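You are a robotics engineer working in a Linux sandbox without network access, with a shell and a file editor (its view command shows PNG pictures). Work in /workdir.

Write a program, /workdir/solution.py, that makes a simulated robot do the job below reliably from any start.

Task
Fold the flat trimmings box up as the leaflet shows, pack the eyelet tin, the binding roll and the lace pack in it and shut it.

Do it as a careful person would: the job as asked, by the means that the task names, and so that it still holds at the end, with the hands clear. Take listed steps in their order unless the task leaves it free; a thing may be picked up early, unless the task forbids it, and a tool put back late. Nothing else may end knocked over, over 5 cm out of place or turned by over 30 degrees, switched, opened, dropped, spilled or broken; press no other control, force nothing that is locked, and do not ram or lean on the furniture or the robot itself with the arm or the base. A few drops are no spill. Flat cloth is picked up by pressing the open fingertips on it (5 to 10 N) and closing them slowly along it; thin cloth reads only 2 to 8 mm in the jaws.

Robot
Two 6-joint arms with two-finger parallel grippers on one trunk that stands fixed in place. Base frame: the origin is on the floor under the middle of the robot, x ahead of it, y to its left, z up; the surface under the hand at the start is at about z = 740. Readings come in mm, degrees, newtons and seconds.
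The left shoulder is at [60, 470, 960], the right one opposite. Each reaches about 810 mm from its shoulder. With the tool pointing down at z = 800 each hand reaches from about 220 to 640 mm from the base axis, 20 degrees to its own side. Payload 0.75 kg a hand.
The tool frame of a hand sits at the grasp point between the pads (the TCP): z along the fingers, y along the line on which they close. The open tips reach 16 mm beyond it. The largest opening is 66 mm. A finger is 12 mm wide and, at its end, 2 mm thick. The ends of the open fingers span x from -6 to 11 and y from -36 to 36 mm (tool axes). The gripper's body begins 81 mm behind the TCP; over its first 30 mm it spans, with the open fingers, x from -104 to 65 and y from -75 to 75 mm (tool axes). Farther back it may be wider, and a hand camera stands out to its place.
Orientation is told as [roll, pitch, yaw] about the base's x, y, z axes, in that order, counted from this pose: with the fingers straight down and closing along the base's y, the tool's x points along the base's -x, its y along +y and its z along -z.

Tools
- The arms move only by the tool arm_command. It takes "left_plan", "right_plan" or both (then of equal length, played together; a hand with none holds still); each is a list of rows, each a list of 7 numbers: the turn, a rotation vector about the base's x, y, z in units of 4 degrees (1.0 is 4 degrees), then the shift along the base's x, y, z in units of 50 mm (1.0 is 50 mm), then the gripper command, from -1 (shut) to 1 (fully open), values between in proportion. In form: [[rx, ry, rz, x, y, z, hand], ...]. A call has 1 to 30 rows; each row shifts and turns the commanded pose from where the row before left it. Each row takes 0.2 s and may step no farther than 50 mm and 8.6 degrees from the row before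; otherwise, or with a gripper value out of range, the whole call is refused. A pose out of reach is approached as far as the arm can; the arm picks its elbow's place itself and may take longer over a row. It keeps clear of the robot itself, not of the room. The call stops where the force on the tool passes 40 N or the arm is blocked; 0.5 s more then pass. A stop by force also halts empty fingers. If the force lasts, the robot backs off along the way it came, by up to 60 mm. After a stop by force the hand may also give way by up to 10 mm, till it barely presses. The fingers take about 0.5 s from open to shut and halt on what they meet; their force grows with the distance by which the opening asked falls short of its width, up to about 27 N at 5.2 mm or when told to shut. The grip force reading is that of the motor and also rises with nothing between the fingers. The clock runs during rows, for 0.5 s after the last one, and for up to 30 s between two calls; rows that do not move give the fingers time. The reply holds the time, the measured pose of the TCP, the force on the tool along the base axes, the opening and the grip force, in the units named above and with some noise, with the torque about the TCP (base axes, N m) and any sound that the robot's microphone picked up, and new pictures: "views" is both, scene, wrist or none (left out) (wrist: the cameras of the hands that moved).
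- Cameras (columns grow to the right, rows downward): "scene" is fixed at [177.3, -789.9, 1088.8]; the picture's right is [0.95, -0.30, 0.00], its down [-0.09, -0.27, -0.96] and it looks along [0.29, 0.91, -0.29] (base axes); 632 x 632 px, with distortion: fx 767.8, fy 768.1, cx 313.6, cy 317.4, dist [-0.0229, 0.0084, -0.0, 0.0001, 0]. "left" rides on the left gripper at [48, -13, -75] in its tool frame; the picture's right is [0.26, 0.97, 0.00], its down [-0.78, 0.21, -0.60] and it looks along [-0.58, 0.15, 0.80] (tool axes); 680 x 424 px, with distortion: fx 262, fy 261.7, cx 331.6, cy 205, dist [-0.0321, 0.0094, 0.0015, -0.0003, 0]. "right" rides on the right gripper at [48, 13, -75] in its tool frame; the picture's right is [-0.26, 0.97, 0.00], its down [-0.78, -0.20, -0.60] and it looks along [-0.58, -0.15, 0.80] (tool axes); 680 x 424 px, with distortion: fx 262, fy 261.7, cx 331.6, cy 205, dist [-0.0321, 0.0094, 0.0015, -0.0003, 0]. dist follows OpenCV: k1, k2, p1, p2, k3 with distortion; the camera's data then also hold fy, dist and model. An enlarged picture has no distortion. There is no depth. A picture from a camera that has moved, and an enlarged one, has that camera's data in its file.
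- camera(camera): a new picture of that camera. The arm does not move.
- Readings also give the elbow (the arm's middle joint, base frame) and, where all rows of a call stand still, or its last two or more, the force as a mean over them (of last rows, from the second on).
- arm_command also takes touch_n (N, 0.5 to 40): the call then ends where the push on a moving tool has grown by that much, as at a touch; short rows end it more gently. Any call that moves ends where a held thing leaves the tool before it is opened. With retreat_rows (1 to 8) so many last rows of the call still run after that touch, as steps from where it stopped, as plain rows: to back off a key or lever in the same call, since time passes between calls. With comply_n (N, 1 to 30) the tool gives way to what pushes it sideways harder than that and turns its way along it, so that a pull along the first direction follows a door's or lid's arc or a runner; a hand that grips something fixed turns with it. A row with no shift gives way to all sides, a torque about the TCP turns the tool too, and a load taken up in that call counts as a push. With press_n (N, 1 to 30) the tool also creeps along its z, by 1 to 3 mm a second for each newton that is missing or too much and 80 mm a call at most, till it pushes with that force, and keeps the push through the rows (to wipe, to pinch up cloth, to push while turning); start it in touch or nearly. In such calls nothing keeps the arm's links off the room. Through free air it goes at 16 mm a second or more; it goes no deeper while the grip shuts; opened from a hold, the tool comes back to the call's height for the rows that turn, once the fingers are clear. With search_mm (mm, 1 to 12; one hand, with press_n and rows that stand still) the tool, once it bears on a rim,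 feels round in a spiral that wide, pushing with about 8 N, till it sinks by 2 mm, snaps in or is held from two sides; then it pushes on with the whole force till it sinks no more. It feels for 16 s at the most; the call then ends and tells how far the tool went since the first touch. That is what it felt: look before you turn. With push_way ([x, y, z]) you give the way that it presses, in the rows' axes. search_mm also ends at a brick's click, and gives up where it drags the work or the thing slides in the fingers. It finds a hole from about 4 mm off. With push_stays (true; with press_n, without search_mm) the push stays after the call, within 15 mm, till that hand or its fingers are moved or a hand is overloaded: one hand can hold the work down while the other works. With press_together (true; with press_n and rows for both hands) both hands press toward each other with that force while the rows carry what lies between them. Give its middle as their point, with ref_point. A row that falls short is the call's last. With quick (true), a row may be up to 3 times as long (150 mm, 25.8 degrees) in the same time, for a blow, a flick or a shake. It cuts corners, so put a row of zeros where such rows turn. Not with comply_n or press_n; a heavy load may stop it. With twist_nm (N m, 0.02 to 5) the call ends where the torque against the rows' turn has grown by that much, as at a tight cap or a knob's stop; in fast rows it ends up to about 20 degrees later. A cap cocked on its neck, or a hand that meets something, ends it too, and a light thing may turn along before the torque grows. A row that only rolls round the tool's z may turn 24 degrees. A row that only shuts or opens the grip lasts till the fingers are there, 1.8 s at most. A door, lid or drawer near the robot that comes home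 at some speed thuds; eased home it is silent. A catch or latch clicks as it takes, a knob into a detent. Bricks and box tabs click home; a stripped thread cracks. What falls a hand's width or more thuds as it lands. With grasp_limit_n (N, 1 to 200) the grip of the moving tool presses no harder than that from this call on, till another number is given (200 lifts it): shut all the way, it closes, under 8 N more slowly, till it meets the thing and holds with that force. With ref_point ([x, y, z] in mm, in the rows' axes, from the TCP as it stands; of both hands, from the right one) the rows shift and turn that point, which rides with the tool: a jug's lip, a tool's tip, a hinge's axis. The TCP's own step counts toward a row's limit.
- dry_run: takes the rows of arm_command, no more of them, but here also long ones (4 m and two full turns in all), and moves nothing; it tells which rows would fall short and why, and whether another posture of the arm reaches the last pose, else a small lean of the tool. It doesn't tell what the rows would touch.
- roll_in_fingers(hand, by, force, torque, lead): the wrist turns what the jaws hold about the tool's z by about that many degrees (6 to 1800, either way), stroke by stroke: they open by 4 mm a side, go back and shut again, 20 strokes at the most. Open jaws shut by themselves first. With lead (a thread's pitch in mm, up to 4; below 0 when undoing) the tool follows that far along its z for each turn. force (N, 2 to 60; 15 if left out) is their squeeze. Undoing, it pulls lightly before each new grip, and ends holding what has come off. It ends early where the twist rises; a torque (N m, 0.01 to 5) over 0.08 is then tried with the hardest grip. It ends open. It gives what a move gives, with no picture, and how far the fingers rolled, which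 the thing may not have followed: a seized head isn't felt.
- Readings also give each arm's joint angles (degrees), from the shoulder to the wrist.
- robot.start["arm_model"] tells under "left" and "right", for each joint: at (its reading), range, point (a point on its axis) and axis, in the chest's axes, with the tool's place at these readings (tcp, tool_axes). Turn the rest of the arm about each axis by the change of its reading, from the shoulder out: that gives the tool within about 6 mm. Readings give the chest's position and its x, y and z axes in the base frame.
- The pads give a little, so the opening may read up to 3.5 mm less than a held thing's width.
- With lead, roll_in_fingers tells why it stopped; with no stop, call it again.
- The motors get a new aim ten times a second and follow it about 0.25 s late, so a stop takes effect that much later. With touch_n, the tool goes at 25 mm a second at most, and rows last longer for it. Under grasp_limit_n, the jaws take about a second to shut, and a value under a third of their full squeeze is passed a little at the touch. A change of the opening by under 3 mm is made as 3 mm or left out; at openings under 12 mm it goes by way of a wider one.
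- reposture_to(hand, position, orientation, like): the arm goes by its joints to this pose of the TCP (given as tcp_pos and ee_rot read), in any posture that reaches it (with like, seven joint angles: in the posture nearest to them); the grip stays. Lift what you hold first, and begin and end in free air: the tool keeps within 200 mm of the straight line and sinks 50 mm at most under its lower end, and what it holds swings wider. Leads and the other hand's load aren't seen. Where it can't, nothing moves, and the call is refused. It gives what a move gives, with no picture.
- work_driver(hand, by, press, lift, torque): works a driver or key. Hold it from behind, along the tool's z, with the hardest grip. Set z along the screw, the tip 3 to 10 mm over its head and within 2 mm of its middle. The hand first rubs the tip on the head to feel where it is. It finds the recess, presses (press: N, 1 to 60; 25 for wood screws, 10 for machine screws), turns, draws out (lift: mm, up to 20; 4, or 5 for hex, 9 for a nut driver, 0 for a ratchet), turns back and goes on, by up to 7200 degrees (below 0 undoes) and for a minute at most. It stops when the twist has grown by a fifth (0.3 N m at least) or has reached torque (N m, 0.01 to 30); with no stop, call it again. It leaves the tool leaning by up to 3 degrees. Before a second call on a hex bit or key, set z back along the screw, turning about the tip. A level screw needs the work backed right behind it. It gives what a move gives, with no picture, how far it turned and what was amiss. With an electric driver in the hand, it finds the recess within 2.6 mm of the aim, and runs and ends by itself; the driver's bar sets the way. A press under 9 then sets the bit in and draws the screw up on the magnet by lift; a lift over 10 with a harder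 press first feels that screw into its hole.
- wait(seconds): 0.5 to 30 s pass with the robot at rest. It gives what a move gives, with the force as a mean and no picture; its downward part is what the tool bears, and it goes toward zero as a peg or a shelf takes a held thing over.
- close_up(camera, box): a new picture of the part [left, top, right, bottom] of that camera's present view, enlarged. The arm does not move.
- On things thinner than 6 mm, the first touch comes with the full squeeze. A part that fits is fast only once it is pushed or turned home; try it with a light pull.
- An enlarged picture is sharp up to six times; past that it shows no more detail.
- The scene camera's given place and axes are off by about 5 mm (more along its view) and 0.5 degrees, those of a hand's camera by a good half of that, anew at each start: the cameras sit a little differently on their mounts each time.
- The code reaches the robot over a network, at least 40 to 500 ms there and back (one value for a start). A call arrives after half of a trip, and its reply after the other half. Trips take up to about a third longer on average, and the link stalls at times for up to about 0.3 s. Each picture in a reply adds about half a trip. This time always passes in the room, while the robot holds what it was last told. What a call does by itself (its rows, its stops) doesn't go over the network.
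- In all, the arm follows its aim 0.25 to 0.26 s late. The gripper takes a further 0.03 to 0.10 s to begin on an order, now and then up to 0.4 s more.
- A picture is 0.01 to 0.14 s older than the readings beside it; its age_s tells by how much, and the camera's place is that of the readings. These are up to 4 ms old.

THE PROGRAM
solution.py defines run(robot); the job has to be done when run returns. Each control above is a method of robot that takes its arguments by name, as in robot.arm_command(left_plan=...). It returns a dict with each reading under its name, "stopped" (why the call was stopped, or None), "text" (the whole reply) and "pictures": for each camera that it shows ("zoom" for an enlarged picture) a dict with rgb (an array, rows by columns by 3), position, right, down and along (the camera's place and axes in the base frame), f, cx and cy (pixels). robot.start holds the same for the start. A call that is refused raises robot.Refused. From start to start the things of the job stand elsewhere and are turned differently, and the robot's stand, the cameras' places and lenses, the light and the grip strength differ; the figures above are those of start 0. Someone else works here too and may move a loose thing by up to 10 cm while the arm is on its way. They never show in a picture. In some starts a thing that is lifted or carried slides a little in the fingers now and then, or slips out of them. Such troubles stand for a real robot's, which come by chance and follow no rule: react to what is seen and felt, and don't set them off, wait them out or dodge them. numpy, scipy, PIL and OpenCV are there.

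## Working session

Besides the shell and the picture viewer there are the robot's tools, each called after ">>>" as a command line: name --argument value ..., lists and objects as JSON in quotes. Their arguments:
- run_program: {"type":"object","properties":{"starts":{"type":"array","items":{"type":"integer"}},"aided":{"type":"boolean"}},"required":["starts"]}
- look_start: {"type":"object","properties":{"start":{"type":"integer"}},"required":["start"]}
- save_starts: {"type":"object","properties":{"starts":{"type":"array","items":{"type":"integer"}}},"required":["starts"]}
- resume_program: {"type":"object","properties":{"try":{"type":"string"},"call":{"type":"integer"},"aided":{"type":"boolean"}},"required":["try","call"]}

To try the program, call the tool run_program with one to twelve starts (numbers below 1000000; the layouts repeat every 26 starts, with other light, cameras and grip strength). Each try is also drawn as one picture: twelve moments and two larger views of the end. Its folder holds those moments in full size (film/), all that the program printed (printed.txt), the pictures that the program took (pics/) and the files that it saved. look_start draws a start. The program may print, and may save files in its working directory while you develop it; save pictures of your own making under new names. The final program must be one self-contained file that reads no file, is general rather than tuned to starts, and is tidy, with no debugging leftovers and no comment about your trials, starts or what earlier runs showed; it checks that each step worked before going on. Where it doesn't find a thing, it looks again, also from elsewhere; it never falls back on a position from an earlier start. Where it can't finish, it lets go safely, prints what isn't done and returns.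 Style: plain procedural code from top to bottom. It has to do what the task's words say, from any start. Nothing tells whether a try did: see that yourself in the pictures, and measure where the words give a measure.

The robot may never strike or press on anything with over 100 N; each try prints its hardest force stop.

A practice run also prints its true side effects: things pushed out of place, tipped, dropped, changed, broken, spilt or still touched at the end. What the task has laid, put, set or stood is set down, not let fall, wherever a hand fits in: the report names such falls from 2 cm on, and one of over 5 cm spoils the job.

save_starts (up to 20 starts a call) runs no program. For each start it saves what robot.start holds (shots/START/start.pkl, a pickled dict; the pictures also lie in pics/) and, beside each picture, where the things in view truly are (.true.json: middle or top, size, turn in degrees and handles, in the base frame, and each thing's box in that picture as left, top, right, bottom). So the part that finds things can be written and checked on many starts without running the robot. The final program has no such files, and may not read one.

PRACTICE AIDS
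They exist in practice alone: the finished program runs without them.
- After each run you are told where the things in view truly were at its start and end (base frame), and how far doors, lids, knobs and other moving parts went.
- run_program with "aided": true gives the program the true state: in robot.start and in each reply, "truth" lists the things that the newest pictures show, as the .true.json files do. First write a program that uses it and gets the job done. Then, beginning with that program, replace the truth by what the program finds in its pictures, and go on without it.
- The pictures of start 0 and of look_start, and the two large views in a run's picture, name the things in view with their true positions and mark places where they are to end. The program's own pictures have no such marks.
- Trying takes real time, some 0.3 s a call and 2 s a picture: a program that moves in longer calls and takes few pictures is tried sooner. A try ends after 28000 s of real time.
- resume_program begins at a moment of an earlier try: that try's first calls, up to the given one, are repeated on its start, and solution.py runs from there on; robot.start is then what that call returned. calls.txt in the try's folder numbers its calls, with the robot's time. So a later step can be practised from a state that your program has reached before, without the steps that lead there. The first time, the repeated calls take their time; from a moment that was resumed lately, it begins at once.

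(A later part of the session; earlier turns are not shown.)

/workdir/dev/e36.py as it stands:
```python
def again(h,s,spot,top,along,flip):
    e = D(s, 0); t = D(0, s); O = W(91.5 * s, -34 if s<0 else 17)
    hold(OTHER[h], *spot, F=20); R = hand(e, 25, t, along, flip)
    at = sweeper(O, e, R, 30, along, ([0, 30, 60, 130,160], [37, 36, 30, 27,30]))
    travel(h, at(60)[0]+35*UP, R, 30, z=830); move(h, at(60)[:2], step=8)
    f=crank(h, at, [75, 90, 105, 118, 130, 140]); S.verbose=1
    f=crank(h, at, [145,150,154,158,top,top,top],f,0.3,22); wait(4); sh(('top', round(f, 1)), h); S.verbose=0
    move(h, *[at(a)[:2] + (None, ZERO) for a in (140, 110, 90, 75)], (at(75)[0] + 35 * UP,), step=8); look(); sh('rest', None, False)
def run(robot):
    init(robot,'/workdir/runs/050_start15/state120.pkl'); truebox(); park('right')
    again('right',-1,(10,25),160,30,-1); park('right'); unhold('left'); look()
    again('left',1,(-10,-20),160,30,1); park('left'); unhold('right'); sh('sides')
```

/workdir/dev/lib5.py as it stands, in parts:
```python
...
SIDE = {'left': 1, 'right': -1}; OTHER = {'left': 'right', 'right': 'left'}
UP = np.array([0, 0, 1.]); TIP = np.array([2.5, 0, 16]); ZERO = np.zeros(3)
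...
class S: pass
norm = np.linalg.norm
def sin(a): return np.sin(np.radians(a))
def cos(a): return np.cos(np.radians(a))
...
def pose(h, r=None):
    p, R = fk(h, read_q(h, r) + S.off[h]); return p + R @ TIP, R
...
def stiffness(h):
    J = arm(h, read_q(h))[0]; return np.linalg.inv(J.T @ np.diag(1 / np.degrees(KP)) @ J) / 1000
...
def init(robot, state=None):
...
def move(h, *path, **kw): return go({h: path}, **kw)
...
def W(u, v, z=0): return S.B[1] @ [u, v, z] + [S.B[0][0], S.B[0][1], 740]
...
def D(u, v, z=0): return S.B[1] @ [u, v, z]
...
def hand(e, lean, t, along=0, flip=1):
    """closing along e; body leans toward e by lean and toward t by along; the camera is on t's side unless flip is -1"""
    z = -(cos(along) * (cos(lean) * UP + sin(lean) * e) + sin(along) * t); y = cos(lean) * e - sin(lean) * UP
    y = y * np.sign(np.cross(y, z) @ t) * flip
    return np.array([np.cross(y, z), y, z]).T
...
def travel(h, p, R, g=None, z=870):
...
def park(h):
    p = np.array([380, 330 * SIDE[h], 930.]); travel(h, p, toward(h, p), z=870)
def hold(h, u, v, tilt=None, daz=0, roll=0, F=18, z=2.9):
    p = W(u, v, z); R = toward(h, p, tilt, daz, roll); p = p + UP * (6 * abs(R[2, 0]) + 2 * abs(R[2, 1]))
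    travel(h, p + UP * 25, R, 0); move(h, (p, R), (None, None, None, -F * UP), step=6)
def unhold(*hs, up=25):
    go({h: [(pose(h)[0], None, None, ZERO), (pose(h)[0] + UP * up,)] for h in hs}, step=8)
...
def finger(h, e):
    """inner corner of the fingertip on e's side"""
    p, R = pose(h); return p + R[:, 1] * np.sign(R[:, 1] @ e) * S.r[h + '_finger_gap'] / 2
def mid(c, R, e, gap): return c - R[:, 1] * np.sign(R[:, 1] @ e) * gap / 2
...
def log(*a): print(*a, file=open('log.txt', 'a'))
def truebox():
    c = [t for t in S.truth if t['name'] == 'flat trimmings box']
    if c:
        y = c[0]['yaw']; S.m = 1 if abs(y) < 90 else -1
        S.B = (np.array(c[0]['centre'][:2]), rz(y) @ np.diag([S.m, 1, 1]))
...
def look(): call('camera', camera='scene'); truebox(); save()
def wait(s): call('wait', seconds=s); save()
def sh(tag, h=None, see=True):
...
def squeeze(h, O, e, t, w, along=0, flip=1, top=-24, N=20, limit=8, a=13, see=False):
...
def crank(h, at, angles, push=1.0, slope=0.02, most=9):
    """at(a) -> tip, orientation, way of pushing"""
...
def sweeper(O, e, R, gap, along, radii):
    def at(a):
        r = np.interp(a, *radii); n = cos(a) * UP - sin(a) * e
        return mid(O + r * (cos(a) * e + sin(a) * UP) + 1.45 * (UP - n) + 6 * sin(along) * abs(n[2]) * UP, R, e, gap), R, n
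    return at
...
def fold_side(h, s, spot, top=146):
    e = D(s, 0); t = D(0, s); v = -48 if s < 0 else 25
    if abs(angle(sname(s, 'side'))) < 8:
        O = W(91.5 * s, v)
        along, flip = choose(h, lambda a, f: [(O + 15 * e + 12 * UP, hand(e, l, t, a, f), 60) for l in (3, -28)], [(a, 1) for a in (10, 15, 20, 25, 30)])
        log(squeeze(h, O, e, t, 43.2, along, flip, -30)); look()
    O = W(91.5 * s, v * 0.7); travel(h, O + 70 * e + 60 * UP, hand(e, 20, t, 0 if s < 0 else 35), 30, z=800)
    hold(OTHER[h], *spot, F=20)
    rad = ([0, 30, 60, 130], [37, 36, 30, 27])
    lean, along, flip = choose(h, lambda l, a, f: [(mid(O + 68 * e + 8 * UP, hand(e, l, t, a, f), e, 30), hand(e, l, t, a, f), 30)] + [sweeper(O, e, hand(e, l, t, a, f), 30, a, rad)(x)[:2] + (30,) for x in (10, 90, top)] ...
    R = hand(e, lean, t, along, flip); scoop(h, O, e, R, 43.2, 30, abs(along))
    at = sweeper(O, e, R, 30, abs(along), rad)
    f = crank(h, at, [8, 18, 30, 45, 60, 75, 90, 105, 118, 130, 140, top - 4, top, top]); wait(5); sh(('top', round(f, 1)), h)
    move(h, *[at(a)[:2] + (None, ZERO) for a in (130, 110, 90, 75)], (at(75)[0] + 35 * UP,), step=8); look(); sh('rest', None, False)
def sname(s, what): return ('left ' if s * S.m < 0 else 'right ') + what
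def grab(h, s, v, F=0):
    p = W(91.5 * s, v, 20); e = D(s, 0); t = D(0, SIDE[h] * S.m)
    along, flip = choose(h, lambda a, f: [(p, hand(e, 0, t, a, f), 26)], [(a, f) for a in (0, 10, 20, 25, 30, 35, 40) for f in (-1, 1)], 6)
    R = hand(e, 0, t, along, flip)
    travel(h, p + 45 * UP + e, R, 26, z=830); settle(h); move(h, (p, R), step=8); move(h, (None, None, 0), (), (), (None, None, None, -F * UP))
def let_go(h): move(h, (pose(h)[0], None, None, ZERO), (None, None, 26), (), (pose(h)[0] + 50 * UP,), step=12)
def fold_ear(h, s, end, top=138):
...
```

>>> resume_program --try "056_start15" --call 303

```text
start 15: the program ran to its end; ended at 532 s after 4 calls; force stops 0; side effects: trim box is still touched; trim box front is still touched; trim box inner is still touched; picture: runs/063_start15/film.png
truly, at the start (base frame, mm): flat trimmings box middle [474.0, -16.0, 741.0], turned -10.0 degrees; eyelet tin middle [379.0, 342.0, 748.0], turned -113.0 degrees; flat trimmings box inside top [475.0, -15.0, 743.0], turned -10.0 degrees; binding roll middle [629.0, 287.0, 748.0], turned 77.0 degrees; lace pack middle [426.0, -299.0, 748.0], turned 54.0 degrees; flat trimmings box lid flap middle [517.0, 238.0, 741.0], turned to 0.0 degrees (shut 90.0, open 0.0); flat trimmings box left lid wing middle [402.0, 177.0, 741.0], turned to 0.0 degrees (shut 90.0, open 0.0); flat trimmings box left front ear middle [348.0, -89.0, 741.0], turned to -0.0 degrees (shut 90.0, open 0.0); flat trimmings box lid middle [504.0, 158.0, 741.0], turned to 0.0 degrees (shut 90.0, open 0.0); flat trimmings box left side middle [363.0, 2.0, 741.0], turned to 0.0 degrees (shut 90.0, open 0.0); flat trimmings box front wall middle [459.0, -106.0, 741.0],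 turned to -0.0 degrees (shut 90.0, open 0.0); flat trimmings box wall top middle [455.0, -130.0, 741.0], turned to -0.0 degrees (shut 90.0, open 0.0); flat trimmings box inner wall middle [451.0, -154.0, 741.0], turned to 0.0 degrees (shut 90.0, open 0.0); flat trimmings box left back ear middle [378.0, 91.0, 741.0], turned to 0.0 degrees (shut 90.0, open 0.0); flat trimmings box back wall middle [489.0, 73.0, 741.0], turned to -0.0 degrees (shut 90.0, open 0.0); flat trimmings box right lid wing middle [606.0, 143.0, 741.0], turned to 0.0 degrees (shut 90.0, open 0.0)
truly, at the end (base frame, mm): flat trimmings box middle [432.0, 12.0, 741.0], turned 30.0 degrees; eyelet tin middle [379.0, 342.0, 748.0], turned -113.0 degrees; flat trimmings box inside top [431.0, 14.0, 743.0], turned 30.0 degrees; binding roll middle [629.0, 287.0, 748.0], turned 77.0 degrees; flat trimmings box wall top middle [466.0, -45.0, 787.0], turned to 50.9 degrees (shut 90.0, open 0.0); flat trimmings box front wall middle [467.0, -47.0, 763.0], turned to 90.3 degrees (shut 90.0, open 0.0); flat trimmings box inner wall middle [456.0, -28.0, 776.0], turned to 76.1 degrees (shut 90.0, open 0.0); flat trimmings box back wall middle [386.0, 90.0, 742.0], turned to 0.1 degrees (shut 90.0, open 0.0); flat trimmings box left front ear middle [407.0, -77.0, 765.0], turned to 93.5 degrees (shut 90.0, open 0.0); flat trimmings box right front ear middle [522.0, -9.0, 765.0], turned to 93.5 degrees (shut 90.0, open 0.0); flat trimmings box right back ear middle [457.0, 106.0, 765.0], turned to 83.5 degrees (shut 90.0, open 0.0); flat trimmings box left back ear middle [337.0, 37.0, 765.0], turned to 79.7 degrees (shut 90.0, open 0.0); flat trimmings box right side middle [513.0, 60.0, 763.0], turned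 to 84.6 degrees (shut 90.0, open 0.0); flat trimmings box left side middle [352.0, -35.0, 763.0], turned to 84.6 degrees (shut 90.0, open 0.0); flat trimmings box lid middle [343.0, 164.0, 742.0], turned to -0.1 degrees (shut 90.0, open 0.0); flat trimmings box right lid wing middle [431.0, 219.0, 742.0], turned to 0.1 degrees (shut 90.0, open 0.0)
truly, parts that move: flat trimmings box lid flap turns from 90 (shut) to 0 (open) degrees: 0 at the start, 0 to 0 on the way, 0 at the end; flat trimmings box left lid wing turns from 90 (shut) to 0 (open) degrees: 0 at the start, 0 to 0 on the way, 0 at the end; flat trimmings box left front ear turns from 90 (shut) to 0 (open) degrees: -0 at the start, -0 to 99.8 on the way, 93.5 at the end; flat trimmings box lid turns from 90 (shut) to 0 (open) degrees: 0 at the start, -0.1 to 0 on the way, -0.1 at the end; flat trimmings box left side turns from 90 (shut) to 0 (open) degrees: 0 at the start, 0 to 86.4 on the way, 84.6 at the end; flat trimmings box front wall turns from 90 (shut) to 0 (open) degrees: -0 at the start, -0.3 to 91.7 on the way, 90.3 at the end; flat trimmings box wall top turns from 90 (shut) to 0 (open) degrees: -0 at the start, -0 to 53.8 on the way, 50.9 at the end; flat trimmings box inner wall turns from 90 (shut) to 0 (open) degrees: 0 at the start, -1.2 to 76.1 on the way, 76.1 at the end
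```

```bash
cd /workdir; cat $(ls -d runs/* | tail -1)/log.txt | sed 's/array//g;s/np.float64//g'
```

```text
time_s: 529.3
left_tcp_pos: [413.8, 50.3, 761.1]
left_ee_rot: [-20.2, 1.5, 42.5]
left_wrist_force: [-0.3, -0.5, 3.6]
left_torque: [0.08, 0.22, 0.01]
left_finger_gap: 0.0
left_gripper_force: 15.6
left_joint angles: [49.6, 42.9, 0.0, 86.5, 1.5, 30.3, 91.2]
left_elbow: [220.8, 281.0, 1139.1]
right_tcp_pos: [460.0, -41.3, 776.1]
right_ee_rot: [29.5, -23.6, 21.6]
right_wrist_force: [-1.3, -1.4, 1.7]
right_torque: [-0.02, -0.23, -0.02]
right_finger_gap: 37.2
right_gripper_force: 2.8
right_joint angles: [40.0, 45.4, 0.0, 84.6, 50.1, 27.8, -28.7]
right_elbow: [256.0, -306.0, 1128.0]
right joints allow a turn about the tool's z of: [200.0, -140.0]
chest position: [-0.3, 0.0, 959.9]
chest axes: [[1.0, 0.0, 0.0002], [0.0, 1.0, 0.0], [-0.0002, 0.0, 1.0]]
stopped in row 1 (right hand): the held thing left the tool; the commanded pose is now the measured one
{'stopped': None, 'text': 'every row is in reach', 'every row is in reach': '', 'pictures': {}}
{'stopped': None, 'text': 'right hand would fall short: row 1 (row 1: joint 2 at its end (1 is at the shoulder); short by 867.0 mm and 0.0 degrees; no clear posture reaches the last pose from here)', 'right hand would fall short': 'row 1 (row 1: joint 2 at its end (1 is at the shoulder); short by 867.0 mm and 0.0 degrees; no clear posture reaches the last pose from here)', 'pictures': {}}
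{'stopped': None, 'text': 'right hand would fall short: row 1 (row 1: the arm is stretched; short by 621.0 mm and 0.0 degrees; no clear posture reaches the last pose from here)', 'right hand would fall short': 'row 1 (row 1: the arm is stretched; short by 621.0 mm and 0.0 degrees; no clear posture reaches the last pose from here)', 'pictures': {}}
[460.2, -41.4, 776.2] [29.5, -23.6, 21.6]
```

```bash
cd /workdir/dev; cat > e40.py <<'E'
def follow(h, path, most=6, gain=0.6):
    F = ZERO
    for p, R, g, push, tag in path:
        move(h, (p, R, g, F + push), step=5, turn=4)
        if S.r['stopped'] and 'held thing' in S.r['stopped']: move(h, (p, R, g, F + push), step=5, turn=4)
        if S.r['stopped']: return False
        F = F + gain * stiffness(h) @ (p - pose(h)[0]); F = F * min(1, most / norm(F))
        if S.verbose: sh((tag, (S.B[1].T @ F).round(1)), h)
    return True
def run(robot):
    init(robot,'/workdir/runs/056_start15/state288.pkl'); truebox()
    h='right'; e=D(0,-1); t=D(-1,0); S.verbose=1
    key=np.array([(68,52,6,29,38,30,0,1),(84,50,8,28,35,44,0,1),(88,56,8,20,40,38,1,0),(89,75,8,12,40,28,5,0),(90,97,10,11,40,26,9,0),(90,97,40,14,30,23,6,0),(90,97,65,19,12,17,2,0),(90,95,85,24,0,10,0,0)],float)
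    def at(k,along=25,flip=1):
        f,c,i,r,lean,gap,F,closed=[np.interp(k,range(len(key)),x) for x in key.T]
        d=lambda a: cos(a)*e+sin(a)*UP
        B=W(0,-69,1.45)+43.1*d(f)+6.7*d(f+c)+r*d(f+c+i)-1.45*d(f+c+i+90)+2*e*closed+2.5*UP*min(1,(270-f-c-i)/60)
        R=hand(e,lean,t,along,flip)
        return mid(B,R,-e,gap),R,gap,-F*UP,(round(f),round(c),round(i))
    if follow(h,[at(k) for k in [0.5,1,1.5,2,2.5,3,3.5,4,4,4.5,5,5.5,6,6.5,7]],5):
        move(h,(W(0,-65.7,20),hand(e,0,t,25,1),0,ZERO),(),(),views='both'); sh('pinched',h)
        move(h,(None,None,30),()); sh('open',h); move(h,(pose(h)[0]+50*UP,),step=10,views='both'); sh('released',h)
E
cat lib5.py e40.py > ../solution.py
```

```text
(no output)
```

>>> resume_program --try "056_start15" --call 288 --aided true

```text
start 15: the program ran to its end; ended at 554 s after 39 calls; force stops 0; side effects: none; picture: runs/064_start15/film.png
truly, at the start (base frame, mm): flat trimmings box middle [474.0, -16.0, 741.0], turned -10.0 degrees; eyelet tin middle [379.0, 342.0, 748.0], turned -113.0 degrees; flat trimmings box inside top [475.0, -15.0, 743.0], turned -10.0 degrees; binding roll middle [629.0, 287.0, 748.0], turned 77.0 degrees; lace pack middle [426.0, -299.0, 748.0], turned 54.0 degrees; flat trimmings box lid flap middle [517.0, 238.0, 741.0], turned to 0.0 degrees (shut 90.0, open 0.0); flat trimmings box left lid wing middle [402.0, 177.0, 741.0], turned to 0.0 degrees (shut 90.0, open 0.0); flat trimmings box left front ear middle [348.0, -89.0, 741.0], turned to -0.0 degrees (shut 90.0, open 0.0); flat trimmings box lid middle [504.0, 158.0, 741.0], turned to 0.0 degrees (shut 90.0, open 0.0); flat trimmings box left side middle [363.0, 2.0, 741.0], turned to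 0.0 degrees (shut 90.0, open 0.0); flat trimmings box front wall middle [459.0, -106.0, 741.0], turned to -0.0 degrees (shut 90.0, open 0.0); flat trimmings box wall top middle [455.0, -130.0, 741.0], turned to -0.0 degrees (shut 90.0, open 0.0); flat trimmings box inner wall middle [451.0, -154.0, 741.0], turned to 0.0 degrees (shut 90.0, open 0.0); flat trimmings box left back ear middle [378.0, 91.0, 741.0], turned to 0.0 degrees (shut 90.0, open 0.0); flat trimmings box back wall middle [489.0, 73.0, 741.0], turned to -0.0 degrees (shut 90.0, open 0.0); flat trimmings box right lid wing middle [606.0, 143.0, 741.0], turned to 0.0 degrees (shut 90.0, open 0.0)
truly, at the end (base frame, mm): flat trimmings box middle [431.0, 24.0, 742.0], turned 31.0 degrees; eyelet tin middle [379.0, 342.0, 748.0], turned -113.0 degrees; flat trimmings box inside top [431.0, 25.0, 743.0], turned 31.0 degrees; binding roll middle [629.0, 287.0, 748.0], turned 77.0 degrees; flat trimmings box inner wall middle [471.0, -41.0, 795.0], turned to 32.4 degrees (shut 90.0, open 0.0); flat trimmings box back wall middle [384.0, 101.0, 742.0], turned to -0.0 degrees (shut 90.0, open 0.0); flat trimmings box wall top middle [480.0, -56.0, 779.0], turned to 57.3 degrees (shut 90.0, open 0.0); flat trimmings box left back ear middle [336.0, 48.0, 764.0], turned to 79.6 degrees (shut 90.0, open 0.0); flat trimmings box right back ear middle [456.0, 119.0, 766.0], turned to 83.4 degrees (shut 90.0, open 0.0); flat trimmings box front wall middle [474.0, -46.0, 759.0], turned to 52.4 degrees (shut 90.0, open 0.0); flat trimmings box left side middle [352.0, -24.0, 763.0], turned to 86.3 degrees (shut 90.0, open 0.0); flat trimmings box right side middle [512.0, 73.0, 763.0], turned to 82.4 degrees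 (shut 90.0, open 0.0); flat trimmings box left front ear middle [411.0, -69.0, 765.0], turned to 84.4 degrees (shut 90.0, open 0.0); flat trimmings box right front ear middle [525.0, 1.0, 766.0], turned to 84.4 degrees (shut 90.0, open 0.0); flat trimmings box lid middle [340.0, 174.0, 742.0], turned to 0.0 degrees (shut 90.0, open 0.0); flat trimmings box left lid wing middle [250.0, 123.0, 741.0], turned to -0.0 degrees (shut 90.0, open 0.0)
truly, parts that move: flat trimmings box lid flap turns from 90 (shut) to 0 (open) degrees: 0 at the start, 0 to 0 on the way, 0 at the end; flat trimmings box left lid wing turns from 90 (shut) to 0 (open) degrees: 0 at the start, 0 to 0 on the way, -0 at the end; flat trimmings box left front ear turns from 90 (shut) to 0 (open) degrees: -0 at the start, -0 to 100.6 on the way, 84.4 at the end; flat trimmings box lid turns from 90 (shut) to 0 (open) degrees: 0 at the start, -0.1 to 0 on the way, 0 at the end; flat trimmings box left side turns from 90 (shut) to 0 (open) degrees: 0 at the start, 0 to 90.1 on the way, 86.3 at the end; flat trimmings box front wall turns from 90 (shut) to 0 (open) degrees: -0 at the start, -0.3 to 91.7 on the way, 52.4 at the end; flat trimmings box wall top turns from 90 (shut) to 0 (open) degrees: -0 at the start, -0 to 97.8 on the way, 57.3 at the end; flat trimmings box inner wall turns from 90 (shut) to 0 (open) degrees: 0 at the start, -1.2 to 59.9 on the way, 32.4 at the end
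```

```bash
cd /workdir; cat $(ls -d runs/* | tail -1)/log.txt | sed 's/array//g;s/np.float64//g'
```

```text
290 ((76, 51, 7), ([-2.4, -0.3, -0.2])) r [  5.3 -62.8  77.2] [  5.2 -92.4  55.2] err [ 5.3 -4.1  4.6] g 36.9 0.2 rfe=88 rbe=84 rs=81 fw=81 wt=34 iw=5 lfe=88 ls=81 lbe=80 [432  12 741  30   0]
292 ((84, 50, 8), ([-4.6, -0.6,  0.9])) r [  2.7 -53.   70. ] [  2.3 -88.8  44.5] err [ 2.5 -3.2 -0.1] g 44.0 0.9 rfe=93 rbe=84 rs=81 fw=89 wt=37 iw=7 lfe=93 ls=81 lbe=80 [432  12 741  30   0]
294 ((86, 53, 8), ([-4.9, -0.6,  1. ])) r [  2.1 -51.1  66.7] [  1.7 -83.8  41.3] err [ 1.9 -2.6  0.9] g 41.4 0.4 rfe=96 rbe=84 rs=81 fw=91 wt=40 iw=7 lfe=96 ls=81 lbe=80 [432  12 741  30   0]
296 ((88, 56, 8), ([-4.3, -0.2,  0.3])) r [  1.1 -49.6  63.3] [  0.5 -79.3  37.9] err [ 0.8 -1.8  1.2] g 39.0 1.6 rfe=97 rbe=84 rs=81 fw=91 wt=45 iw=9 lfe=97 ls=81 lbe=80 [432  12 741  30   0]
298 ((88, 66, 8), ([-3.8, -0.1, -0.3])) r [  0.1 -48.4  57.9] [ -0.2 -74.3  35.5] err [-0.   0.6  1. ] g 34.3 2.2 rfe=100 rbe=84 rs=82 fw=92 wt=55 iw=10 lfe=100 ls=82 lbe=80 [432  12 741  30   0]
300 ((89, 75, 8), ([-2.6,  0.2, -1.6])) r [ -0.2 -49.1  55.2] [ -0.4 -72.5  35. ] err [-0.3  1.5  2.1] g 30.9 4.4 rfe=101 rbe=84 rs=82 fw=92 wt=58 iw=12 lfe=101 ls=82 lbe=80 [432  12 741  30   0]
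302 ((90, 86, 9), ([-1.7,  0.5, -2.7])) r [ -0.1 -48.7  51.4] [  0.3 -72.6  31.4] err [0.1 0.8 2. ] g 31.2 8.7 rfe=100 rbe=84 rs=83 fw=91 wt=58 iw=29 lfe=100 ls=83 lbe=80 [432  12 741  30   0]
304 ((90, 97, 10), ([-0.7,  0.8, -4. ])) r [  0.7 -50.1  48.4] [  1.  -72.6  29.5] err [0.9 0.  2.9] g 29.4 10.8 rfe=100 rbe=84 rs=84 fw=91 wt=59 iw=35 lfe=100 ls=84 lbe=80 [432  12 741  30   0]
306 ((90, 97, 10), ([-0.3,  1. , -4.9])) r [  0.9 -50.3  47.8] [  1.1 -72.6  29.2] err [ 1.  -0.1  2.5] g 29.1 10.6 rfe=100 rbe=84 rs=84 fw=91 wt=60 iw=35 lfe=100 ls=84 lbe=80 [432  12 741  30   0]
STOP stopped in row 2 (right hand): the held thing left the tool; the commanded pose is now the measured one
309 ((90, 97, 25), ([ 0.7,  1.5, -4.7])) r [ -0.7 -53.2  39.5] [ -0.5 -74.4  25. ] err [-0.6 -2.8 -1.5] g 25.6 3.0 rfe=100 rbe=84 rs=89 fw=87 wt=94 iw=27 lfe=89 ls=89 lbe=80 [432  12 741  30   0]
STOP stopped in row 2 (right hand): the held thing left the tool; the commanded pose is now the measured one
312 ((90, 97, 40), ([ 1.3,  1.5, -4.6])) r [ -0.2 -52.6  38. ] [  0.  -73.8  26. ] err [ 0.4 -0.6  1.4] g 24.3 5.5 rfe=100 rbe=84 rs=90 fw=87 wt=96 iw=29 lfe=89 ls=90 lbe=80 [432  13 741  30   0]
314 ((90, 97, 52), ([ 2. ,  1.3, -4.4])) r [ -0.7 -53.5  36.7] [ -0.9 -73.3  29.1] err [1.3 0.3 5. ] g 21.2 4.2 rfe=100 rbe=84 rs=90 fw=88 wt=97 iw=35 lfe=90 ls=90 lbe=80 [432  14 741  31   0]
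STOP stopped in row 3 (right hand): the held thing left the tool; the commanded pose is now the measured one
317 ((90, 97, 65), ([ 1.5,  0.8, -4.7])) r [ -0.9 -54.5  33.4] [ -1.1 -72.1  29.6] err [3.1 3.  6.4] g 18.0 3.3 rfe=100 rbe=84 rs=90 fw=88 wt=97 iw=50 lfe=90 ls=90 lbe=80 [433  16 741  31   0]
319 ((90, 96, 75), ([ 1.6,  0.5, -4.7])) r [ -0.8 -56.1  31.5] [ -1.  -71.2  29.7] err [3.1 3.5 8.1] g 15.2 5.2 rfe=100 rbe=84 rs=90 fw=88 wt=98 iw=59 lfe=90 ls=90 lbe=80 [433  16 741  31   0]
321 ((90, 95, 85), ([ 1.5,  0.3, -4.8])) r [  0.4 -55.8  31.2] [  0.  -70.6  31. ] err [ 4.3  5.5 11.2] g 14.8 17.2 rfe=100 rbe=84 rs=90 fw=89 wt=98 iw=60 lfe=90 ls=90 lbe=80 [433  16 741  31   0]
323 pinched r [  0.4 -55.9  31.2] [  0.1 -70.6  31. ] err [ 4.3  5.4 11.1] g 14.8 17.2 rfe=100 rbe=84 rs=90 fw=89 wt=98 iw=60 lfe=90 ls=90 lbe=80 [433  16 741  31   0]
325 open r [ -1.1 -48.4  30.8] [ -1.5 -78.6  30.6] err [ 3.6  4.6 10.7] g 30.2 0.7 rfe=100 rbe=84 rs=90 fw=88 wt=94 iw=49 lfe=89 ls=90 lbe=80 [434  16 741  31   0]
327 released r [  3.5 -54.8  91.5] [  3.  -84.7  91.2] err [ 6.1  2.1 10.6] g 29.9 0.0 rfe=84 rbe=83 rs=82 fw=52 wt=57 iw=32 lfe=84 ls=86 lbe=80 [431  24 742  31   0]
```

```bash
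cd /workdir/dev; cat > e41.py <<'E'
def follow(h, path, axes, most=6, gain=0.7):
    F = ZERO; A = np.array(axes)
    for p, R, g, push, tag in path:
        move(h, (p, R, g, F + push), step=5, turn=4)
        if S.r['stopped']: return False
        F = F + gain * A.T @ np.linalg.solve(A @ np.linalg.inv(stiffness(h)) @ A.T, A @ (p - pose(h)[0])); F = F * min(1, most / norm(F))
        if S.verbose: sh((tag, (S.B[1].T @ F).round(1)), h)
    return True
def run(robot):
    init(robot,'/workdir/runs/056_start15/state288.pkl'); truebox()
    h='right'; e=D(0,-1); t=D(-1,0); S.verbose=1
    key=np.array([(80,34,5,28,38,30,0),(90,32,6,22,38,38,1),(90,45,8,14,38,38,3),(89,55,8,12,38,38,4),(80,48,5,12,38,38,2),(85,72,8,12,38,38,6),(88,97,12,12,38,38,9),(89,97,35,18,25,38,6),(89,97,52,26,10,40,4),(89,95,62,38,0,42,2)],float)
    def at(k,along=25,flip=1):
        f,c,i,r,lean,gap,F=[np.interp(k,range(len(key)),x) for x in key.T]
        d=lambda a: cos(a)*e+sin(a)*UP; n=-d(f+c+i+90)
        B=W(0,-69,1.45)+43.1*d(f)+6.7*d(f+c)+r*d(f+c+i)+n*1.8+6*sin(along)*n[2]*UP
        R=hand(e,lean,t,along,flip)
        return mid(B,R,-e,gap),R,gap,-F*UP,(round(f),round(c),round(i))
    if follow(h,[at(k) for k in [1,1.5,2,3,4,5,5.5,6,6,6.5,7,7.5,8,8.5,9,9]],[e,UP],5):
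        move(h,(W(0,-65.7,9),hand(e,0,t,25,1),42,ZERO)); sh('centred',h)
        move(h,(None,None,0),(),(),views='both'); sh('pinched',h)
        move(h,(None,None,0),(),grasp_limit_n=5); sh('light',h)
        move(h,(None,None,30),(),grasp_limit_n=200); sh('open',h); move(h,(pose(h)[0]+60*UP,),step=10,views='both'); sh('released',h)
E
cat lib5.py e41.py > ../solution.py
```

```text
(no output)
```

>>> resume_program --try "056_start15" --call 288 --aided true

```text
start 15: the program ran to its end; ended at 535 s after 23 calls; force stops 1, the hardest at 45 N; side effects: trim box is still touched; trim box inner is still touched; picture: runs/065_start15/film.png
truly, at the start (base frame, mm): flat trimmings box middle [474.0, -16.0, 741.0], turned -10.0 degrees; eyelet tin middle [379.0, 342.0, 748.0], turned -113.0 degrees; flat trimmings box inside top [475.0, -15.0, 743.0], turned -10.0 degrees; binding roll middle [629.0, 287.0, 748.0], turned 77.0 degrees; lace pack middle [426.0, -299.0, 748.0], turned 54.0 degrees; flat trimmings box lid flap middle [517.0, 238.0, 741.0], turned to 0.0 degrees (shut 90.0, open 0.0); flat trimmings box left lid wing middle [402.0, 177.0, 741.0], turned to 0.0 degrees (shut 90.0, open 0.0); flat trimmings box left front ear middle [348.0, -89.0, 741.0], turned to -0.0 degrees (shut 90.0, open 0.0); flat trimmings box lid middle [504.0, 158.0, 741.0], turned to 0.0 degrees (shut 90.0, open 0.0); flat trimmings box left side middle [363.0, 2.0, 741.0], turned to 0.0 degrees (shut 90.0, open 0.0); flat trimmings box front wall middle [459.0, -106.0, 741.0], turned to -0.0 degrees (shut 90.0, open 0.0); flat trimmings box wall top middle [455.0, -130.0, 741.0], turned to -0.0 degrees (shut 90.0, open 0.0); flat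 trimmings box inner wall middle [451.0, -154.0, 741.0], turned to 0.0 degrees (shut 90.0, open 0.0); flat trimmings box left back ear middle [378.0, 91.0, 741.0], turned to 0.0 degrees (shut 90.0, open 0.0); flat trimmings box back wall middle [489.0, 73.0, 741.0], turned to -0.0 degrees (shut 90.0, open 0.0); flat trimmings box right lid wing middle [606.0, 143.0, 741.0], turned to 0.0 degrees (shut 90.0, open 0.0)
truly, at the end (base frame, mm): flat trimmings box middle [437.0, 18.0, 741.0], turned 32.0 degrees; eyelet tin middle [379.0, 342.0, 748.0], turned -113.0 degrees; flat trimmings box inside top [436.0, 19.0, 743.0], turned 32.0 degrees; binding roll middle [629.0, 287.0, 748.0], turned 77.0 degrees; flat trimmings box wall top middle [471.0, -36.0, 786.0], turned to 69.0 degrees (shut 90.0, open 0.0); flat trimmings box front wall middle [473.0, -40.0, 763.0], turned to 92.9 degrees (shut 90.0, open 0.0); flat trimmings box inner wall middle [458.0, -16.0, 793.0], turned to 1.8 degrees (shut 90.0, open 0.0); flat trimmings box back wall middle [388.0, 94.0, 742.0], turned to 0.1 degrees (shut 90.0, open 0.0); flat trimmings box right back ear middle [460.0, 113.0, 766.0], turned to 83.5 degrees (shut 90.0, open 0.0); flat trimmings box left back ear middle [339.0, 39.0, 766.0], turned to 79.7 degrees (shut 90.0, open 0.0); flat trimmings box right front ear middle [526.0, 8.0, 766.0], turned to 112.2 degrees (shut 90.0, open 0.0); flat trimmings box right side middle [517.0, 68.0, 763.0], turned to 81.5 degrees (shut 90.0, open 0.0); flat trimmings box left side middle [357.0, -33.0, 763.0], turned to 81.3 degrees (shut 90.0, open 0.0); flat trimmings box lid middle [342.0, 166.0, 742.0], turned to -0.1 degrees (shut 90.0, open 0.0); flat trimmings box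 right lid wing middle [428.0, 224.0, 742.0], turned to 0.1 degrees (shut 90.0, open 0.0); flat trimmings box left lid wing middle [254.0, 113.0, 742.0], turned to -0.0 degrees (shut 90.0, open 0.0)
truly, parts that move: flat trimmings box lid flap turns from 90 (shut) to 0 (open) degrees: 0 at the start, 0 to 0 on the way, 0 at the end; flat trimmings box left lid wing turns from 90 (shut) to 0 (open) degrees: 0 at the start, 0 to 0 on the way, -0 at the end; flat trimmings box left front ear turns from 90 (shut) to 0 (open) degrees: -0 at the start, -0 to -0 on the way, -0 at the end; flat trimmings box lid turns from 90 (shut) to 0 (open) degrees: 0 at the start, -0.1 to 0 on the way, -0.1 at the end; flat trimmings box left side turns from 90 (shut) to 0 (open) degrees: 0 at the start, 0 to 81.5 on the way, 81.3 at the end; flat trimmings box front wall turns from 90 (shut) to 0 (open) degrees: -0 at the start, -0 to 93.8 on the way, 92.9 at the end; flat trimmings box wall top turns from 90 (shut) to 0 (open) degrees: -0 at the start, -0 to 70.9 on the way, 69 at the end; flat trimmings box inner wall turns from 90 (shut) to 0 (open) degrees: 0 at the start, 0 to 8.8 on the way, 1.8 at the end
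```

```bash
cd /workdir; cat $(ls -d runs/* | tail -1)/log.txt | sed 's/array//g;s/np.float64//g'
```

```text
290 ((90, 32, 6), ([ 0. ,  0.2, -0.2])) r [  5.1 -55.6  70.8] [  5.  -85.2  47.5] err [ 5.1 -2.1  0.6] g 37.7 0.1 rfe=90 rbe=84 rs=81 fw=87 wt=37 iw=6 lfe=88 ls=81 lbe=80 [432  12 741  30   0]
292 ((90, 38, 7), ([ 0. ,  0.6, -1.1])) r [  4.7 -55.8  67.9] [  4.5 -85.8  44.3] err [ 4.6 -2.6  2.3] g 38.2 1.2 rfe=93 rbe=84 rs=81 fw=89 wt=37 iw=6 lfe=88 ls=81 lbe=80 [432  12 741  30   0]
294 ((90, 45, 8), ([ 0. ,  0.7, -1.4])) r [  4.  -54.6  62.4] [  3.7 -85.   38.4] err [ 3.9 -0.7  0.9] g 38.7 1.7 rfe=96 rbe=84 rs=81 fw=91 wt=41 iw=7 lfe=88 ls=81 lbe=80 [432  12 741  30   0]
296 ((89, 55, 8), ([ 0. ,  0.5, -2.1])) r [  4.  -52.6  60.3] [  3.8 -83.1  35.9] err [3.9 1.7 1.9] g 39.0 2.8 rfe=97 rbe=84 rs=81 fw=91 wt=46 iw=9 lfe=88 ls=81 lbe=80 [432  12 741  30   0]
298 ((80, 48, 5), ([ 0. ,  0.8, -1.3])) r [ -0.2 -68.1  58.8] [ -0.4 -98.1  35.4] err [-0.3 -2.6 -2.1] g 38.0 0.0 rfe=89 rbe=84 rs=81 fw=87 wt=31 iw=3 lfe=88 ls=82 lbe=80 [432  12 741  30   0]
300 ((85, 72, 8), ([ 0. ,  1.6, -0.9])) r [  0.6 -62.2  53. ] [  0.2 -92.8  29.1] err [ 0.4 -7.1 -1.5] g 38.8 2.4 rfe=109 rbe=84 rs=81 fw=93 wt=47 iw=4 lfe=88 ls=81 lbe=80 [432  12 741  30   0]
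302 ((86, 84, 10), ([ 0. ,  2.3, -0.6])) r [  0.8 -58.9  49.1] [  0.5 -89.7  25. ] err [ 0.6 -6.3 -0.9] g 39.2 2.9 rfe=117 rbe=84 rs=81 fw=94 wt=69 iw=4 lfe=88 ls=81 lbe=80 [432  12 741  30   0]
304 ((88, 97, 12), ([ 0. ,  3.1, -2.1])) r [ -0.  -58.6  48.7] [ -0.4 -89.3  24.6] err [ 2.3 -6.8  3.8] g 39.0 2.5 rfe=118 rbe=84 rs=81 fw=94 wt=70 iw=3 lfe=88 ls=81 lbe=80 [433  13 741  31   0]
306 ((88, 97, 12), ([ 0. ,  3.7, -3.3])) r [ -0.4 -59.5  48.7] [ -1.2 -90.3  24.5] err [ 2.3 -6.9  3.7] g 39.2 3.0 rfe=118 rbe=84 rs=81 fw=94 wt=70 iw=3 lfe=88 ls=81 lbe=80 [433  14 741  31   0]
308 ((88, 97, 24), ([-0. ,  2.9, -4. ])) r [  0.  -59.1  49.2] [ -0.6 -91.5  29. ] err [ 2.8 -8.4  8.6] g 38.2 0.7 rfe=118 rbe=84 rs=81 fw=94 wt=70 iw=3 lfe=88 ls=81 lbe=80 [433  14 741  31   0]
310 ((89, 97, 35), ([ 0. ,  2. , -4.6])) r [  1.  -58.4  49.6] [  0.2 -92.7  33.2] err [ 3.6 -8.8 14.2] g 38.0 0.4 rfe=118 rbe=84 rs=81 fw=94 wt=71 iw=3 lfe=88 ls=81 lbe=80 [433  14 741  31   0]
STOP stopped in row 2 (right hand): the force on the tool passed its limit at 45 N (the readings are from after the stop); the commanded pose is now the measured one
```

```bash
cd /workdir/dev; ls ../runs/058_start15/state* | tail -2; python3 - <<'E'
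s=open('e36.py').read()
s=s[:s.index('def run(')].replace("hold(OTHER[h], *spot, F=20)","hold(OTHER[h], *spot, F=20, roll=90*SIDE[OTHER[h]])").replace("[145,150,154,158,top,top,top]","[145,150,top,top,top]").replace("; S.verbose=1","")
s+='''def run(robot):
    init(robot,'/workdir/runs/058_start15/state152.pkl'); truebox(); park('left')
    again('left',1,(-10,-45),154,30,1); park('left')
    fold_ear('left',-1,1,148); look(); fold_ear('left',1,1,148); park('left'); unhold('right'); park('right'); look()
    for s in (1,-1):
        grab('left',s,35,6); sh('grabbed','left'); truebox()
        fold_ear('right',s,-1,148); park('right'); let_go('left'); look()
    park('left'); look(); sh('ears')
    log(squeeze('right',W(0,-112.1),D(0,-1),D(-1,0),47.9,20,1,-42,a=9)); look(); sh('sq')
'''
open('e42.py','w').write(s)
E
cat lib5.py e42.py > ../solution.py
```

```text
../runs/058_start15/state151.pkl
../runs/058_start15/state152.pkl
```

>>> resume_program --try "058_start15" --call 152 --aided true

```text
start 15: the program crashed; ended at 486 s after 117 calls; force stops 0; side effects: trim box left side is still touched; trim box left front ear is still touched; picture: runs/066_start15/film.png
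truly, at the start (base frame, mm): flat trimmings box middle [474.0, -16.0, 741.0], turned -10.0 degrees; eyelet tin middle [379.0, 342.0, 748.0], turned -113.0 degrees; flat trimmings box inside top [475.0, -15.0, 743.0], turned -10.0 degrees; binding roll middle [629.0, 287.0, 748.0], turned 77.0 degrees; lace pack middle [426.0, -299.0, 748.0], turned 54.0 degrees; flat trimmings box lid flap middle [517.0, 238.0, 741.0], turned to 0.0 degrees (shut 90.0, open 0.0); flat trimmings box left lid wing middle [402.0, 177.0, 741.0], turned to 0.0 degrees (shut 90.0, open 0.0); flat trimmings box left front ear middle [348.0, -89.0, 741.0], turned to -0.0 degrees (shut 90.0, open 0.0); flat trimmings box lid middle [504.0, 158.0, 741.0], turned to 0.0 degrees (shut 90.0, open 0.0); flat trimmings box left side middle [363.0, 2.0, 741.0], turned to 0.0 degrees (shut 90.0, open 0.0); flat trimmings box front wall middle [459.0, -106.0, 741.0], turned to -0.0 degrees (shut 90.0, open 0.0); flat trimmings box wall top middle [455.0, -130.0, 741.0], turned to -0.0 degrees (shut 90.0, open 0.0); flat trimmings box inner wall middle [451.0, -154.0, 741.0], turned to 0.0 degrees (shut 90.0, open 0.0); flat trimmings box left back ear middle [378.0, 91.0, 741.0], turned to 0.0 degrees (shut 90.0, open 0.0); flat trimmings box back wall middle [489.0, 73.0, 741.0], turned to -0.0 degrees (shut 90.0, open 0.0); flat trimmings box right lid wing middle [606.0, 143.0, 741.0], turned to 0.0 degrees (shut 90.0, open 0.0)
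truly, at the end (base frame, mm): flat trimmings box middle [431.0, 13.0, 741.0], turned 32.0 degrees; eyelet tin middle [379.0, 342.0, 748.0], turned -113.0 degrees; flat trimmings box inside top [430.0, 14.0, 743.0], turned 32.0 degrees; binding roll middle [629.0, 287.0, 748.0], turned 77.0 degrees; lace pack middle [426.0, -299.0, 748.0], turned 54.0 degrees; flat trimmings box left front ear middle [415.0, -86.0, 763.0], turned to 69.3 degrees (shut 90.0, open 0.0); flat trimmings box left side middle [353.0, -36.0, 763.0], turned to 89.9 degrees (shut 90.0, open 0.0); flat trimmings box left back ear middle [338.0, 34.0, 763.0], turned to 87.4 degrees (shut 90.0, open 0.0); flat trimmings box front wall middle [479.0, -64.0, 742.0], turned to 0.5 degrees (shut 90.0, open 0.0); flat trimmings box wall top middle [492.0, -85.0, 742.0], turned to -0.0 degrees (shut 90.0, open 0.0); flat trimmings box inner wall middle [505.0, -106.0, 742.0], turned to -0.0 degrees (shut 90.0, open 0.0); flat trimmings box back wall middle [383.0, 90.0, 741.0], turned to 0.0 degrees (shut 90.0, open 0.0); flat trimmings box right front ear middle [523.0, -9.0, 766.0], turned to 86.6 degrees (shut 90.0, open 0.0); flat trimmings box left lid wing middle [248.0, 110.0, 742.0], turned to -0.0 degrees (shut 90.0, open 0.0); flat trimmings box right back ear middle [455.0, 106.0, 765.0], turned to 88.6 degrees (shut 90.0, open 0.0); flat trimmings box lid middle [337.0, 162.0, 742.0], turned to 0.0 degrees (shut 90.0, open 0.0)
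truly, parts that move: flat trimmings box lid flap turns from 90 (shut) to 0 (open) degrees: 0 at the start, 0 to 0 on the way, 0 at the end; flat trimmings box left lid wing turns from 90 (shut) to 0 (open) degrees: 0 at the start, 0 to 0 on the way, -0 at the end; flat trimmings box left front ear turns from 90 (shut) to 0 (open) degrees: -0 at the start, -60.2 to 69.3 on the way, 69.3 at the end; flat trimmings box lid turns from 90 (shut) to 0 (open) degrees: 0 at the start, -0.1 to 0 on the way, 0 at the end; flat trimmings box left side turns from 90 (shut) to 0 (open) degrees: 0 at the start, 0 to 157 on the way, 89.9 at the end; flat trimmings box front wall turns from 90 (shut) to 0 (open) degrees: -0 at the start, -0 to 0.5 on the way, 0.5 at the end; flat trimmings box wall top turns from 90 (shut) to 0 (open) degrees: -0 at the start, -0 to -0 on the way, -0 at the end; flat trimmings box inner wall turns from 90 (shut) to 0 (open) degrees: 0 at the start, 0 to 0 on the way, -0 at the end
Traceback (most recent call last):
  File "solution.py", line 324, in run
    fold_ear('right',s,-1,148); park('right'); let_go('left'); look()
    ~~~~~~~~^^^^^^^^^^^^^^^^^^
  File "solution.py", line 308, in fold_ear
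    f = crank(h, lambda a: at(a, R), [*range(0, top - 5, 12), top, top], 0.3, 0.003, 4); wait(4); sh(('top', round(f, 1)), h)
  File "solution.py", line 251, in crank
    move(h, (p, R, None, push * n), step=5); lag = (p - pose(h)[0]) @ n
    ~~~~^^^^^^^^^^^^^^^^^^^^^^^^^^^^^^^^^^^
  File "solution.py", line 111, in move
    def move(h, *path, **kw): return go({h: path}, **kw)
                                     ~~^^^^^^^^^^^^^^^^^
  File "solution.py", line 91, in go
    if (c < QLO).any() or (c > QHI).any() or margin(h, pk, Rk) < -50: raise RuntimeError('limit %s %s %s' % (h, c, pk))
                                                                      ^^^^^^^^^^^^^^^^^^^^^^^^^^^^^^^^^^^^^^^^^^^^^^^^^
RuntimeError: limit right [ 34.   69.3  36.6  33.2  95.7 169.5] [429.1 -82.6 755. ]
```

```bash
cd /workdir; cat $(ls -d runs/* | tail -1)/log.txt | sed 's/array//g;s/np.float64//g'
```

```text
170 ('top', (10.3)) l [72.5 17.1 20.1] [44.8 17.3 32.5] err [5.7 0.7 1.6] g 30.4 1.0 rfe=-14 rbe=-14 rs=141 lfe=-33 ls=93 lbe=-37 [429   9 741  30   0]
172 rest rs=84 lfe=-33 ls=93 lbe=-37 [429   9 741  30   0]
choose (20, 15, 1) 6.3
191 ('top', (0.3)) l [-56.3  44.7  13. ]  err [-0.1  1.2 -2. ] g 0.0 15.7 rs=84 lfe=-33 ls=84 lbe=149 [429   8 741  30   0]
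193 rest l [-73.1  95.3  54.7]  err [-0.6 -0.3 -1.2] g 0.0 16.2 rs=84 lfe=-33 ls=81 lbe=88 [429   8 741  30   0]
choose (20, 15, 1) 14.0
213 ('top', (0.4)) l [58.2 43.  14.2]  err [ 1.4  0.4 -0.8] g 0.0 15.6 rbe=151 rs=77 lfe=-33 ls=81 lbe=88 [429   8 741  30   0]
215 rest l [69.8 95.9 53.8]  err [-3.2  1.2 -2. ] g 0.0 15.9 rbe=89 rs=74 lfe=-33 ls=81 lbe=88 [429   8 741  30   0]
choose (10, -1) 8.9
227 grabbed l [89.5 35.1 19.7] [91.6 35.1 19.7] err [-1.5 -0.8 -0.3] g 2.1 20.5 rbe=89 rs=90 lfe=-33 ls=81 lbe=87 [428   6 741  30   0]
choose (-35, 5, 1) 1.3
246 ('top', (1.3)) r [ 62.7 -31.2  16.3]  err [0.6 1.5 1.3] g 0.0 16.2 rfe=148 rbe=89 rs=90 lfe=-33 ls=82 lbe=87 [428   7 741  30   0]
248 rest r [  29.1 -100.3   50.2]  err [-0.5  0.2 -1.5] g 0.0 15.4 rfe=87 rbe=89 rs=90 lfe=-33 ls=81 lbe=87 [428   7 741  30   0]
choose (0, 1) 12.7
259 grabbed l [-92.6  33.8  20.2] [-94.7  33.8  20.2] err [ 0.5 -1.2  0.2] g 2.1 20.4 rfe=87 rbe=89 rs=84 lfe=-32 ls=90 lbe=87 [431  10 742  31   0]
choose (-20, 35, -1) -5.4
```

```bash
cd /workdir/dev; python3 - <<'E'
s=open('lib5.py').read()
s=s.replace("def grab(h, s, v, F=0):","def grab(h, s, v, F=0, leans=(0, 10, 20, 25, 30, 35, 40)):").replace("for a in (0, 10, 20, 25, 30, 35, 40) for f in (-1, 1)], 6)","for a in leans for f in (-1, 1)], 6)")
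open('lib5.py','w').write(s)
E
cat > e43.py <<'E'
def again(h,s,spot,top,along,flip):
    e = D(s, 0); t = D(0, s); O = W(91.5 * s, -34 if s<0 else 17)
    hold(OTHER[h], *spot, F=20, roll=90*SIDE[OTHER[h]]); R = hand(e, 25, t, along, flip)
    at = sweeper(O, e, R, 30, along, ([0, 30, 60, 130,160], [37, 36, 32, 31,31]))
    travel(h, at(60)[0]+35*UP, R, 30, z=830); move(h, at(60)[:2], step=8)
    f=crank(h, at, [75, 90, 105, 118, 130, 138])
    for F in np.arange(f+2,22,2):
        p,R,n=at(top); move(h,(p,R,None,F*n),()); d=finger(h,e)-O-(1.45+6*sin(along))*UP
        a=np.degrees(np.arctan2(d[2],d@e)+1.45/np.hypot(d[2],d@e)); sh((F,a),h)
        if a>top: break
    wait(4)
    move(h, *[at(a)[:2] + (None, ZERO) for a in (140, 110, 90, 75)], (at(75)[0] + 35 * UP,), step=8); look(); sh('rest', None, False)
def run(robot):
    init(robot,'/workdir/runs/058_start15/state152.pkl'); truebox(); park('left')
    again('left',1,(-10,-45),156,30,1); park('left')
    fold_ear('left',-1,1,148); look(); fold_ear('left',1,1,148); park('left'); unhold('right'); park('right'); look()
    for s in (1,-1):
        grab('left',s,38,6,(25,20,30,15,10,0)); sh('grabbed','left'); truebox()
        fold_ear('right',s,-1,148); park('right'); let_go('left'); look()
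    park('left'); look(); sh('ears')
    log(squeeze('right',W(0,-112.1),D(0,-1),D(-1,0),47.9,20,1,-42,a=9)); look(); sh('sq')
E
cat lib5.py e43.py > ../solution.py
```

```text
(no output)
```

>>> resume_program --try "058_start15" --call 152 --aided true

```text
start 15: the program crashed; ended at 417 s after 87 calls; force stops 0; side effects: trim box right side is still touched; picture: runs/067_start15/film.png
truly, at the start (base frame, mm): flat trimmings box middle [474.0, -16.0, 741.0], turned -10.0 degrees; eyelet tin middle [379.0, 342.0, 748.0], turned -113.0 degrees; flat trimmings box inside top [475.0, -15.0, 743.0], turned -10.0 degrees; binding roll middle [629.0, 287.0, 748.0], turned 77.0 degrees; lace pack middle [426.0, -299.0, 748.0], turned 54.0 degrees; flat trimmings box lid flap middle [517.0, 238.0, 741.0], turned to 0.0 degrees (shut 90.0, open 0.0); flat trimmings box left lid wing middle [402.0, 177.0, 741.0], turned to 0.0 degrees (shut 90.0, open 0.0); flat trimmings box left front ear middle [348.0, -89.0, 741.0], turned to -0.0 degrees (shut 90.0, open 0.0); flat trimmings box lid middle [504.0, 158.0, 741.0], turned to 0.0 degrees (shut 90.0, open 0.0); flat trimmings box left side middle [363.0, 2.0, 741.0], turned to 0.0 degrees (shut 90.0, open 0.0); flat trimmings box front wall middle [459.0, -106.0, 741.0], turned to -0.0 degrees (shut 90.0, open 0.0); flat trimmings box wall top middle [455.0, -130.0, 741.0], turned to -0.0 degrees (shut 90.0, open 0.0); flat trimmings box inner wall middle [451.0, -154.0, 741.0], turned to 0.0 degrees (shut 90.0, open 0.0); flat trimmings box left back ear middle [378.0, 91.0, 741.0], turned to 0.0 degrees (shut 90.0, open 0.0); flat trimmings box back wall middle [489.0, 73.0,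 741.0], turned to -0.0 degrees (shut 90.0, open 0.0); flat trimmings box right lid wing middle [606.0, 143.0, 741.0], turned to 0.0 degrees (shut 90.0, open 0.0)
truly, at the end (base frame, mm): flat trimmings box middle [430.0, 7.0, 741.0], turned 31.0 degrees; eyelet tin middle [379.0, 342.0, 748.0], turned -113.0 degrees; flat trimmings box inside top [429.0, 8.0, 743.0], turned 31.0 degrees; binding roll middle [629.0, 287.0, 748.0], turned 77.0 degrees; lace pack middle [426.0, -299.0, 748.0], turned 54.0 degrees; flat trimmings box right front ear middle [568.0, -11.0, 763.0], turned to -41.0 degrees (shut 90.0, open 0.0); flat trimmings box right back ear middle [452.0, 101.0, 763.0], turned to 80.6 degrees (shut 90.0, open 0.0); flat trimmings box right side middle [508.0, 54.0, 763.0], turned to 89.8 degrees (shut 90.0, open 0.0); flat trimmings box back wall middle [383.0, 85.0, 741.0], turned to 0.1 degrees (shut 90.0, open 0.0); flat trimmings box front wall middle [476.0, -71.0, 742.0], turned to 0.1 degrees (shut 90.0, open 0.0); flat trimmings box wall top middle [489.0, -93.0, 742.0], turned to -0.0 degrees (shut 90.0, open 0.0); flat trimmings box inner wall middle [501.0, -114.0, 742.0], turned to -0.0 degrees (shut 90.0, open 0.0); flat trimmings box right lid wing middle [427.0, 213.0, 742.0], turned to 0.1 degrees (shut 90.0, open 0.0); flat trimmings box lid middle [340.0, 158.0, 742.0], turned to -0.0 degrees (shut 90.0, open 0.0); flat trimmings box left back ear middle [334.0, 29.0, 766.0], turned to 84.7 degrees (shut 90.0, open 0.0); flat trimmings box left side middle [348.0, -42.0, 763.0], turned to 80.9 degrees (shut 90.0, open 0.0)
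truly, parts that move: flat trimmings box lid flap turns from 90 (shut) to 0 (open) degrees: 0 at the start, 0 to 0 on the way, -0 at the end; flat trimmings box left lid wing turns from 90 (shut) to 0 (open) degrees: 0 at the start, 0 to 0 on the way, -0 at the end; flat trimmings box left front ear turns from 90 (shut) to 0 (open) degrees: -0 at the start, -32.8 to -0 on the way, -32.7 at the end; flat trimmings box lid turns from 90 (shut) to 0 (open) degrees: 0 at the start, -0.1 to 0 on the way, -0 at the end; flat trimmings box left side turns from 90 (shut) to 0 (open) degrees: 0 at the start, 0 to 93.3 on the way, 80.9 at the end; flat trimmings box front wall turns from 90 (shut) to 0 (open) degrees: -0 at the start, -0 to 0.1 on the way, 0.1 at the end; flat trimmings box wall top turns from 90 (shut) to 0 (open) degrees: -0 at the start, -0 to -0 on the way, -0 at the end; flat trimmings box inner wall turns from 90 (shut) to 0 (open) degrees: 0 at the start, 0 to 0 on the way, -0 at the end
Traceback (most recent call last):
  File "solution.py", line 328, in run
    fold_ear('right',s,-1,148); park('right'); let_go('left'); look()
    ~~~~~~~~^^^^^^^^^^^^^^^^^^
  File "solution.py", line 307, in fold_ear
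    travel(h, at(a0, R)[0] - 40 * R[:, 2], R, 0, z=830); move(h, at(a0, R)[:2], step=8)
                                                         ~~~~^^^^^^^^^^^^^^^^^^^^^^^^^^
  File "solution.py", line 111, in move
    def move(h, *path, **kw): return go({h: path}, **kw)
                                     ~~^^^^^^^^^^^^^^^^^
  File "solution.py", line 91, in go
    if (c < QLO).any() or (c > QHI).any() or margin(h, pk, Rk) < -50: raise RuntimeError('limit %s %s %s' % (h, c, pk))
                                                                      ^^^^^^^^^^^^^^^^^^^^^^^^^^^^^^^^^^^^^^^^^^^^^^^^^
RuntimeError: limit right [ 38.6  68.8  39.1  27.6  35.5 174.1] [587.9  20.2 755. ]
```

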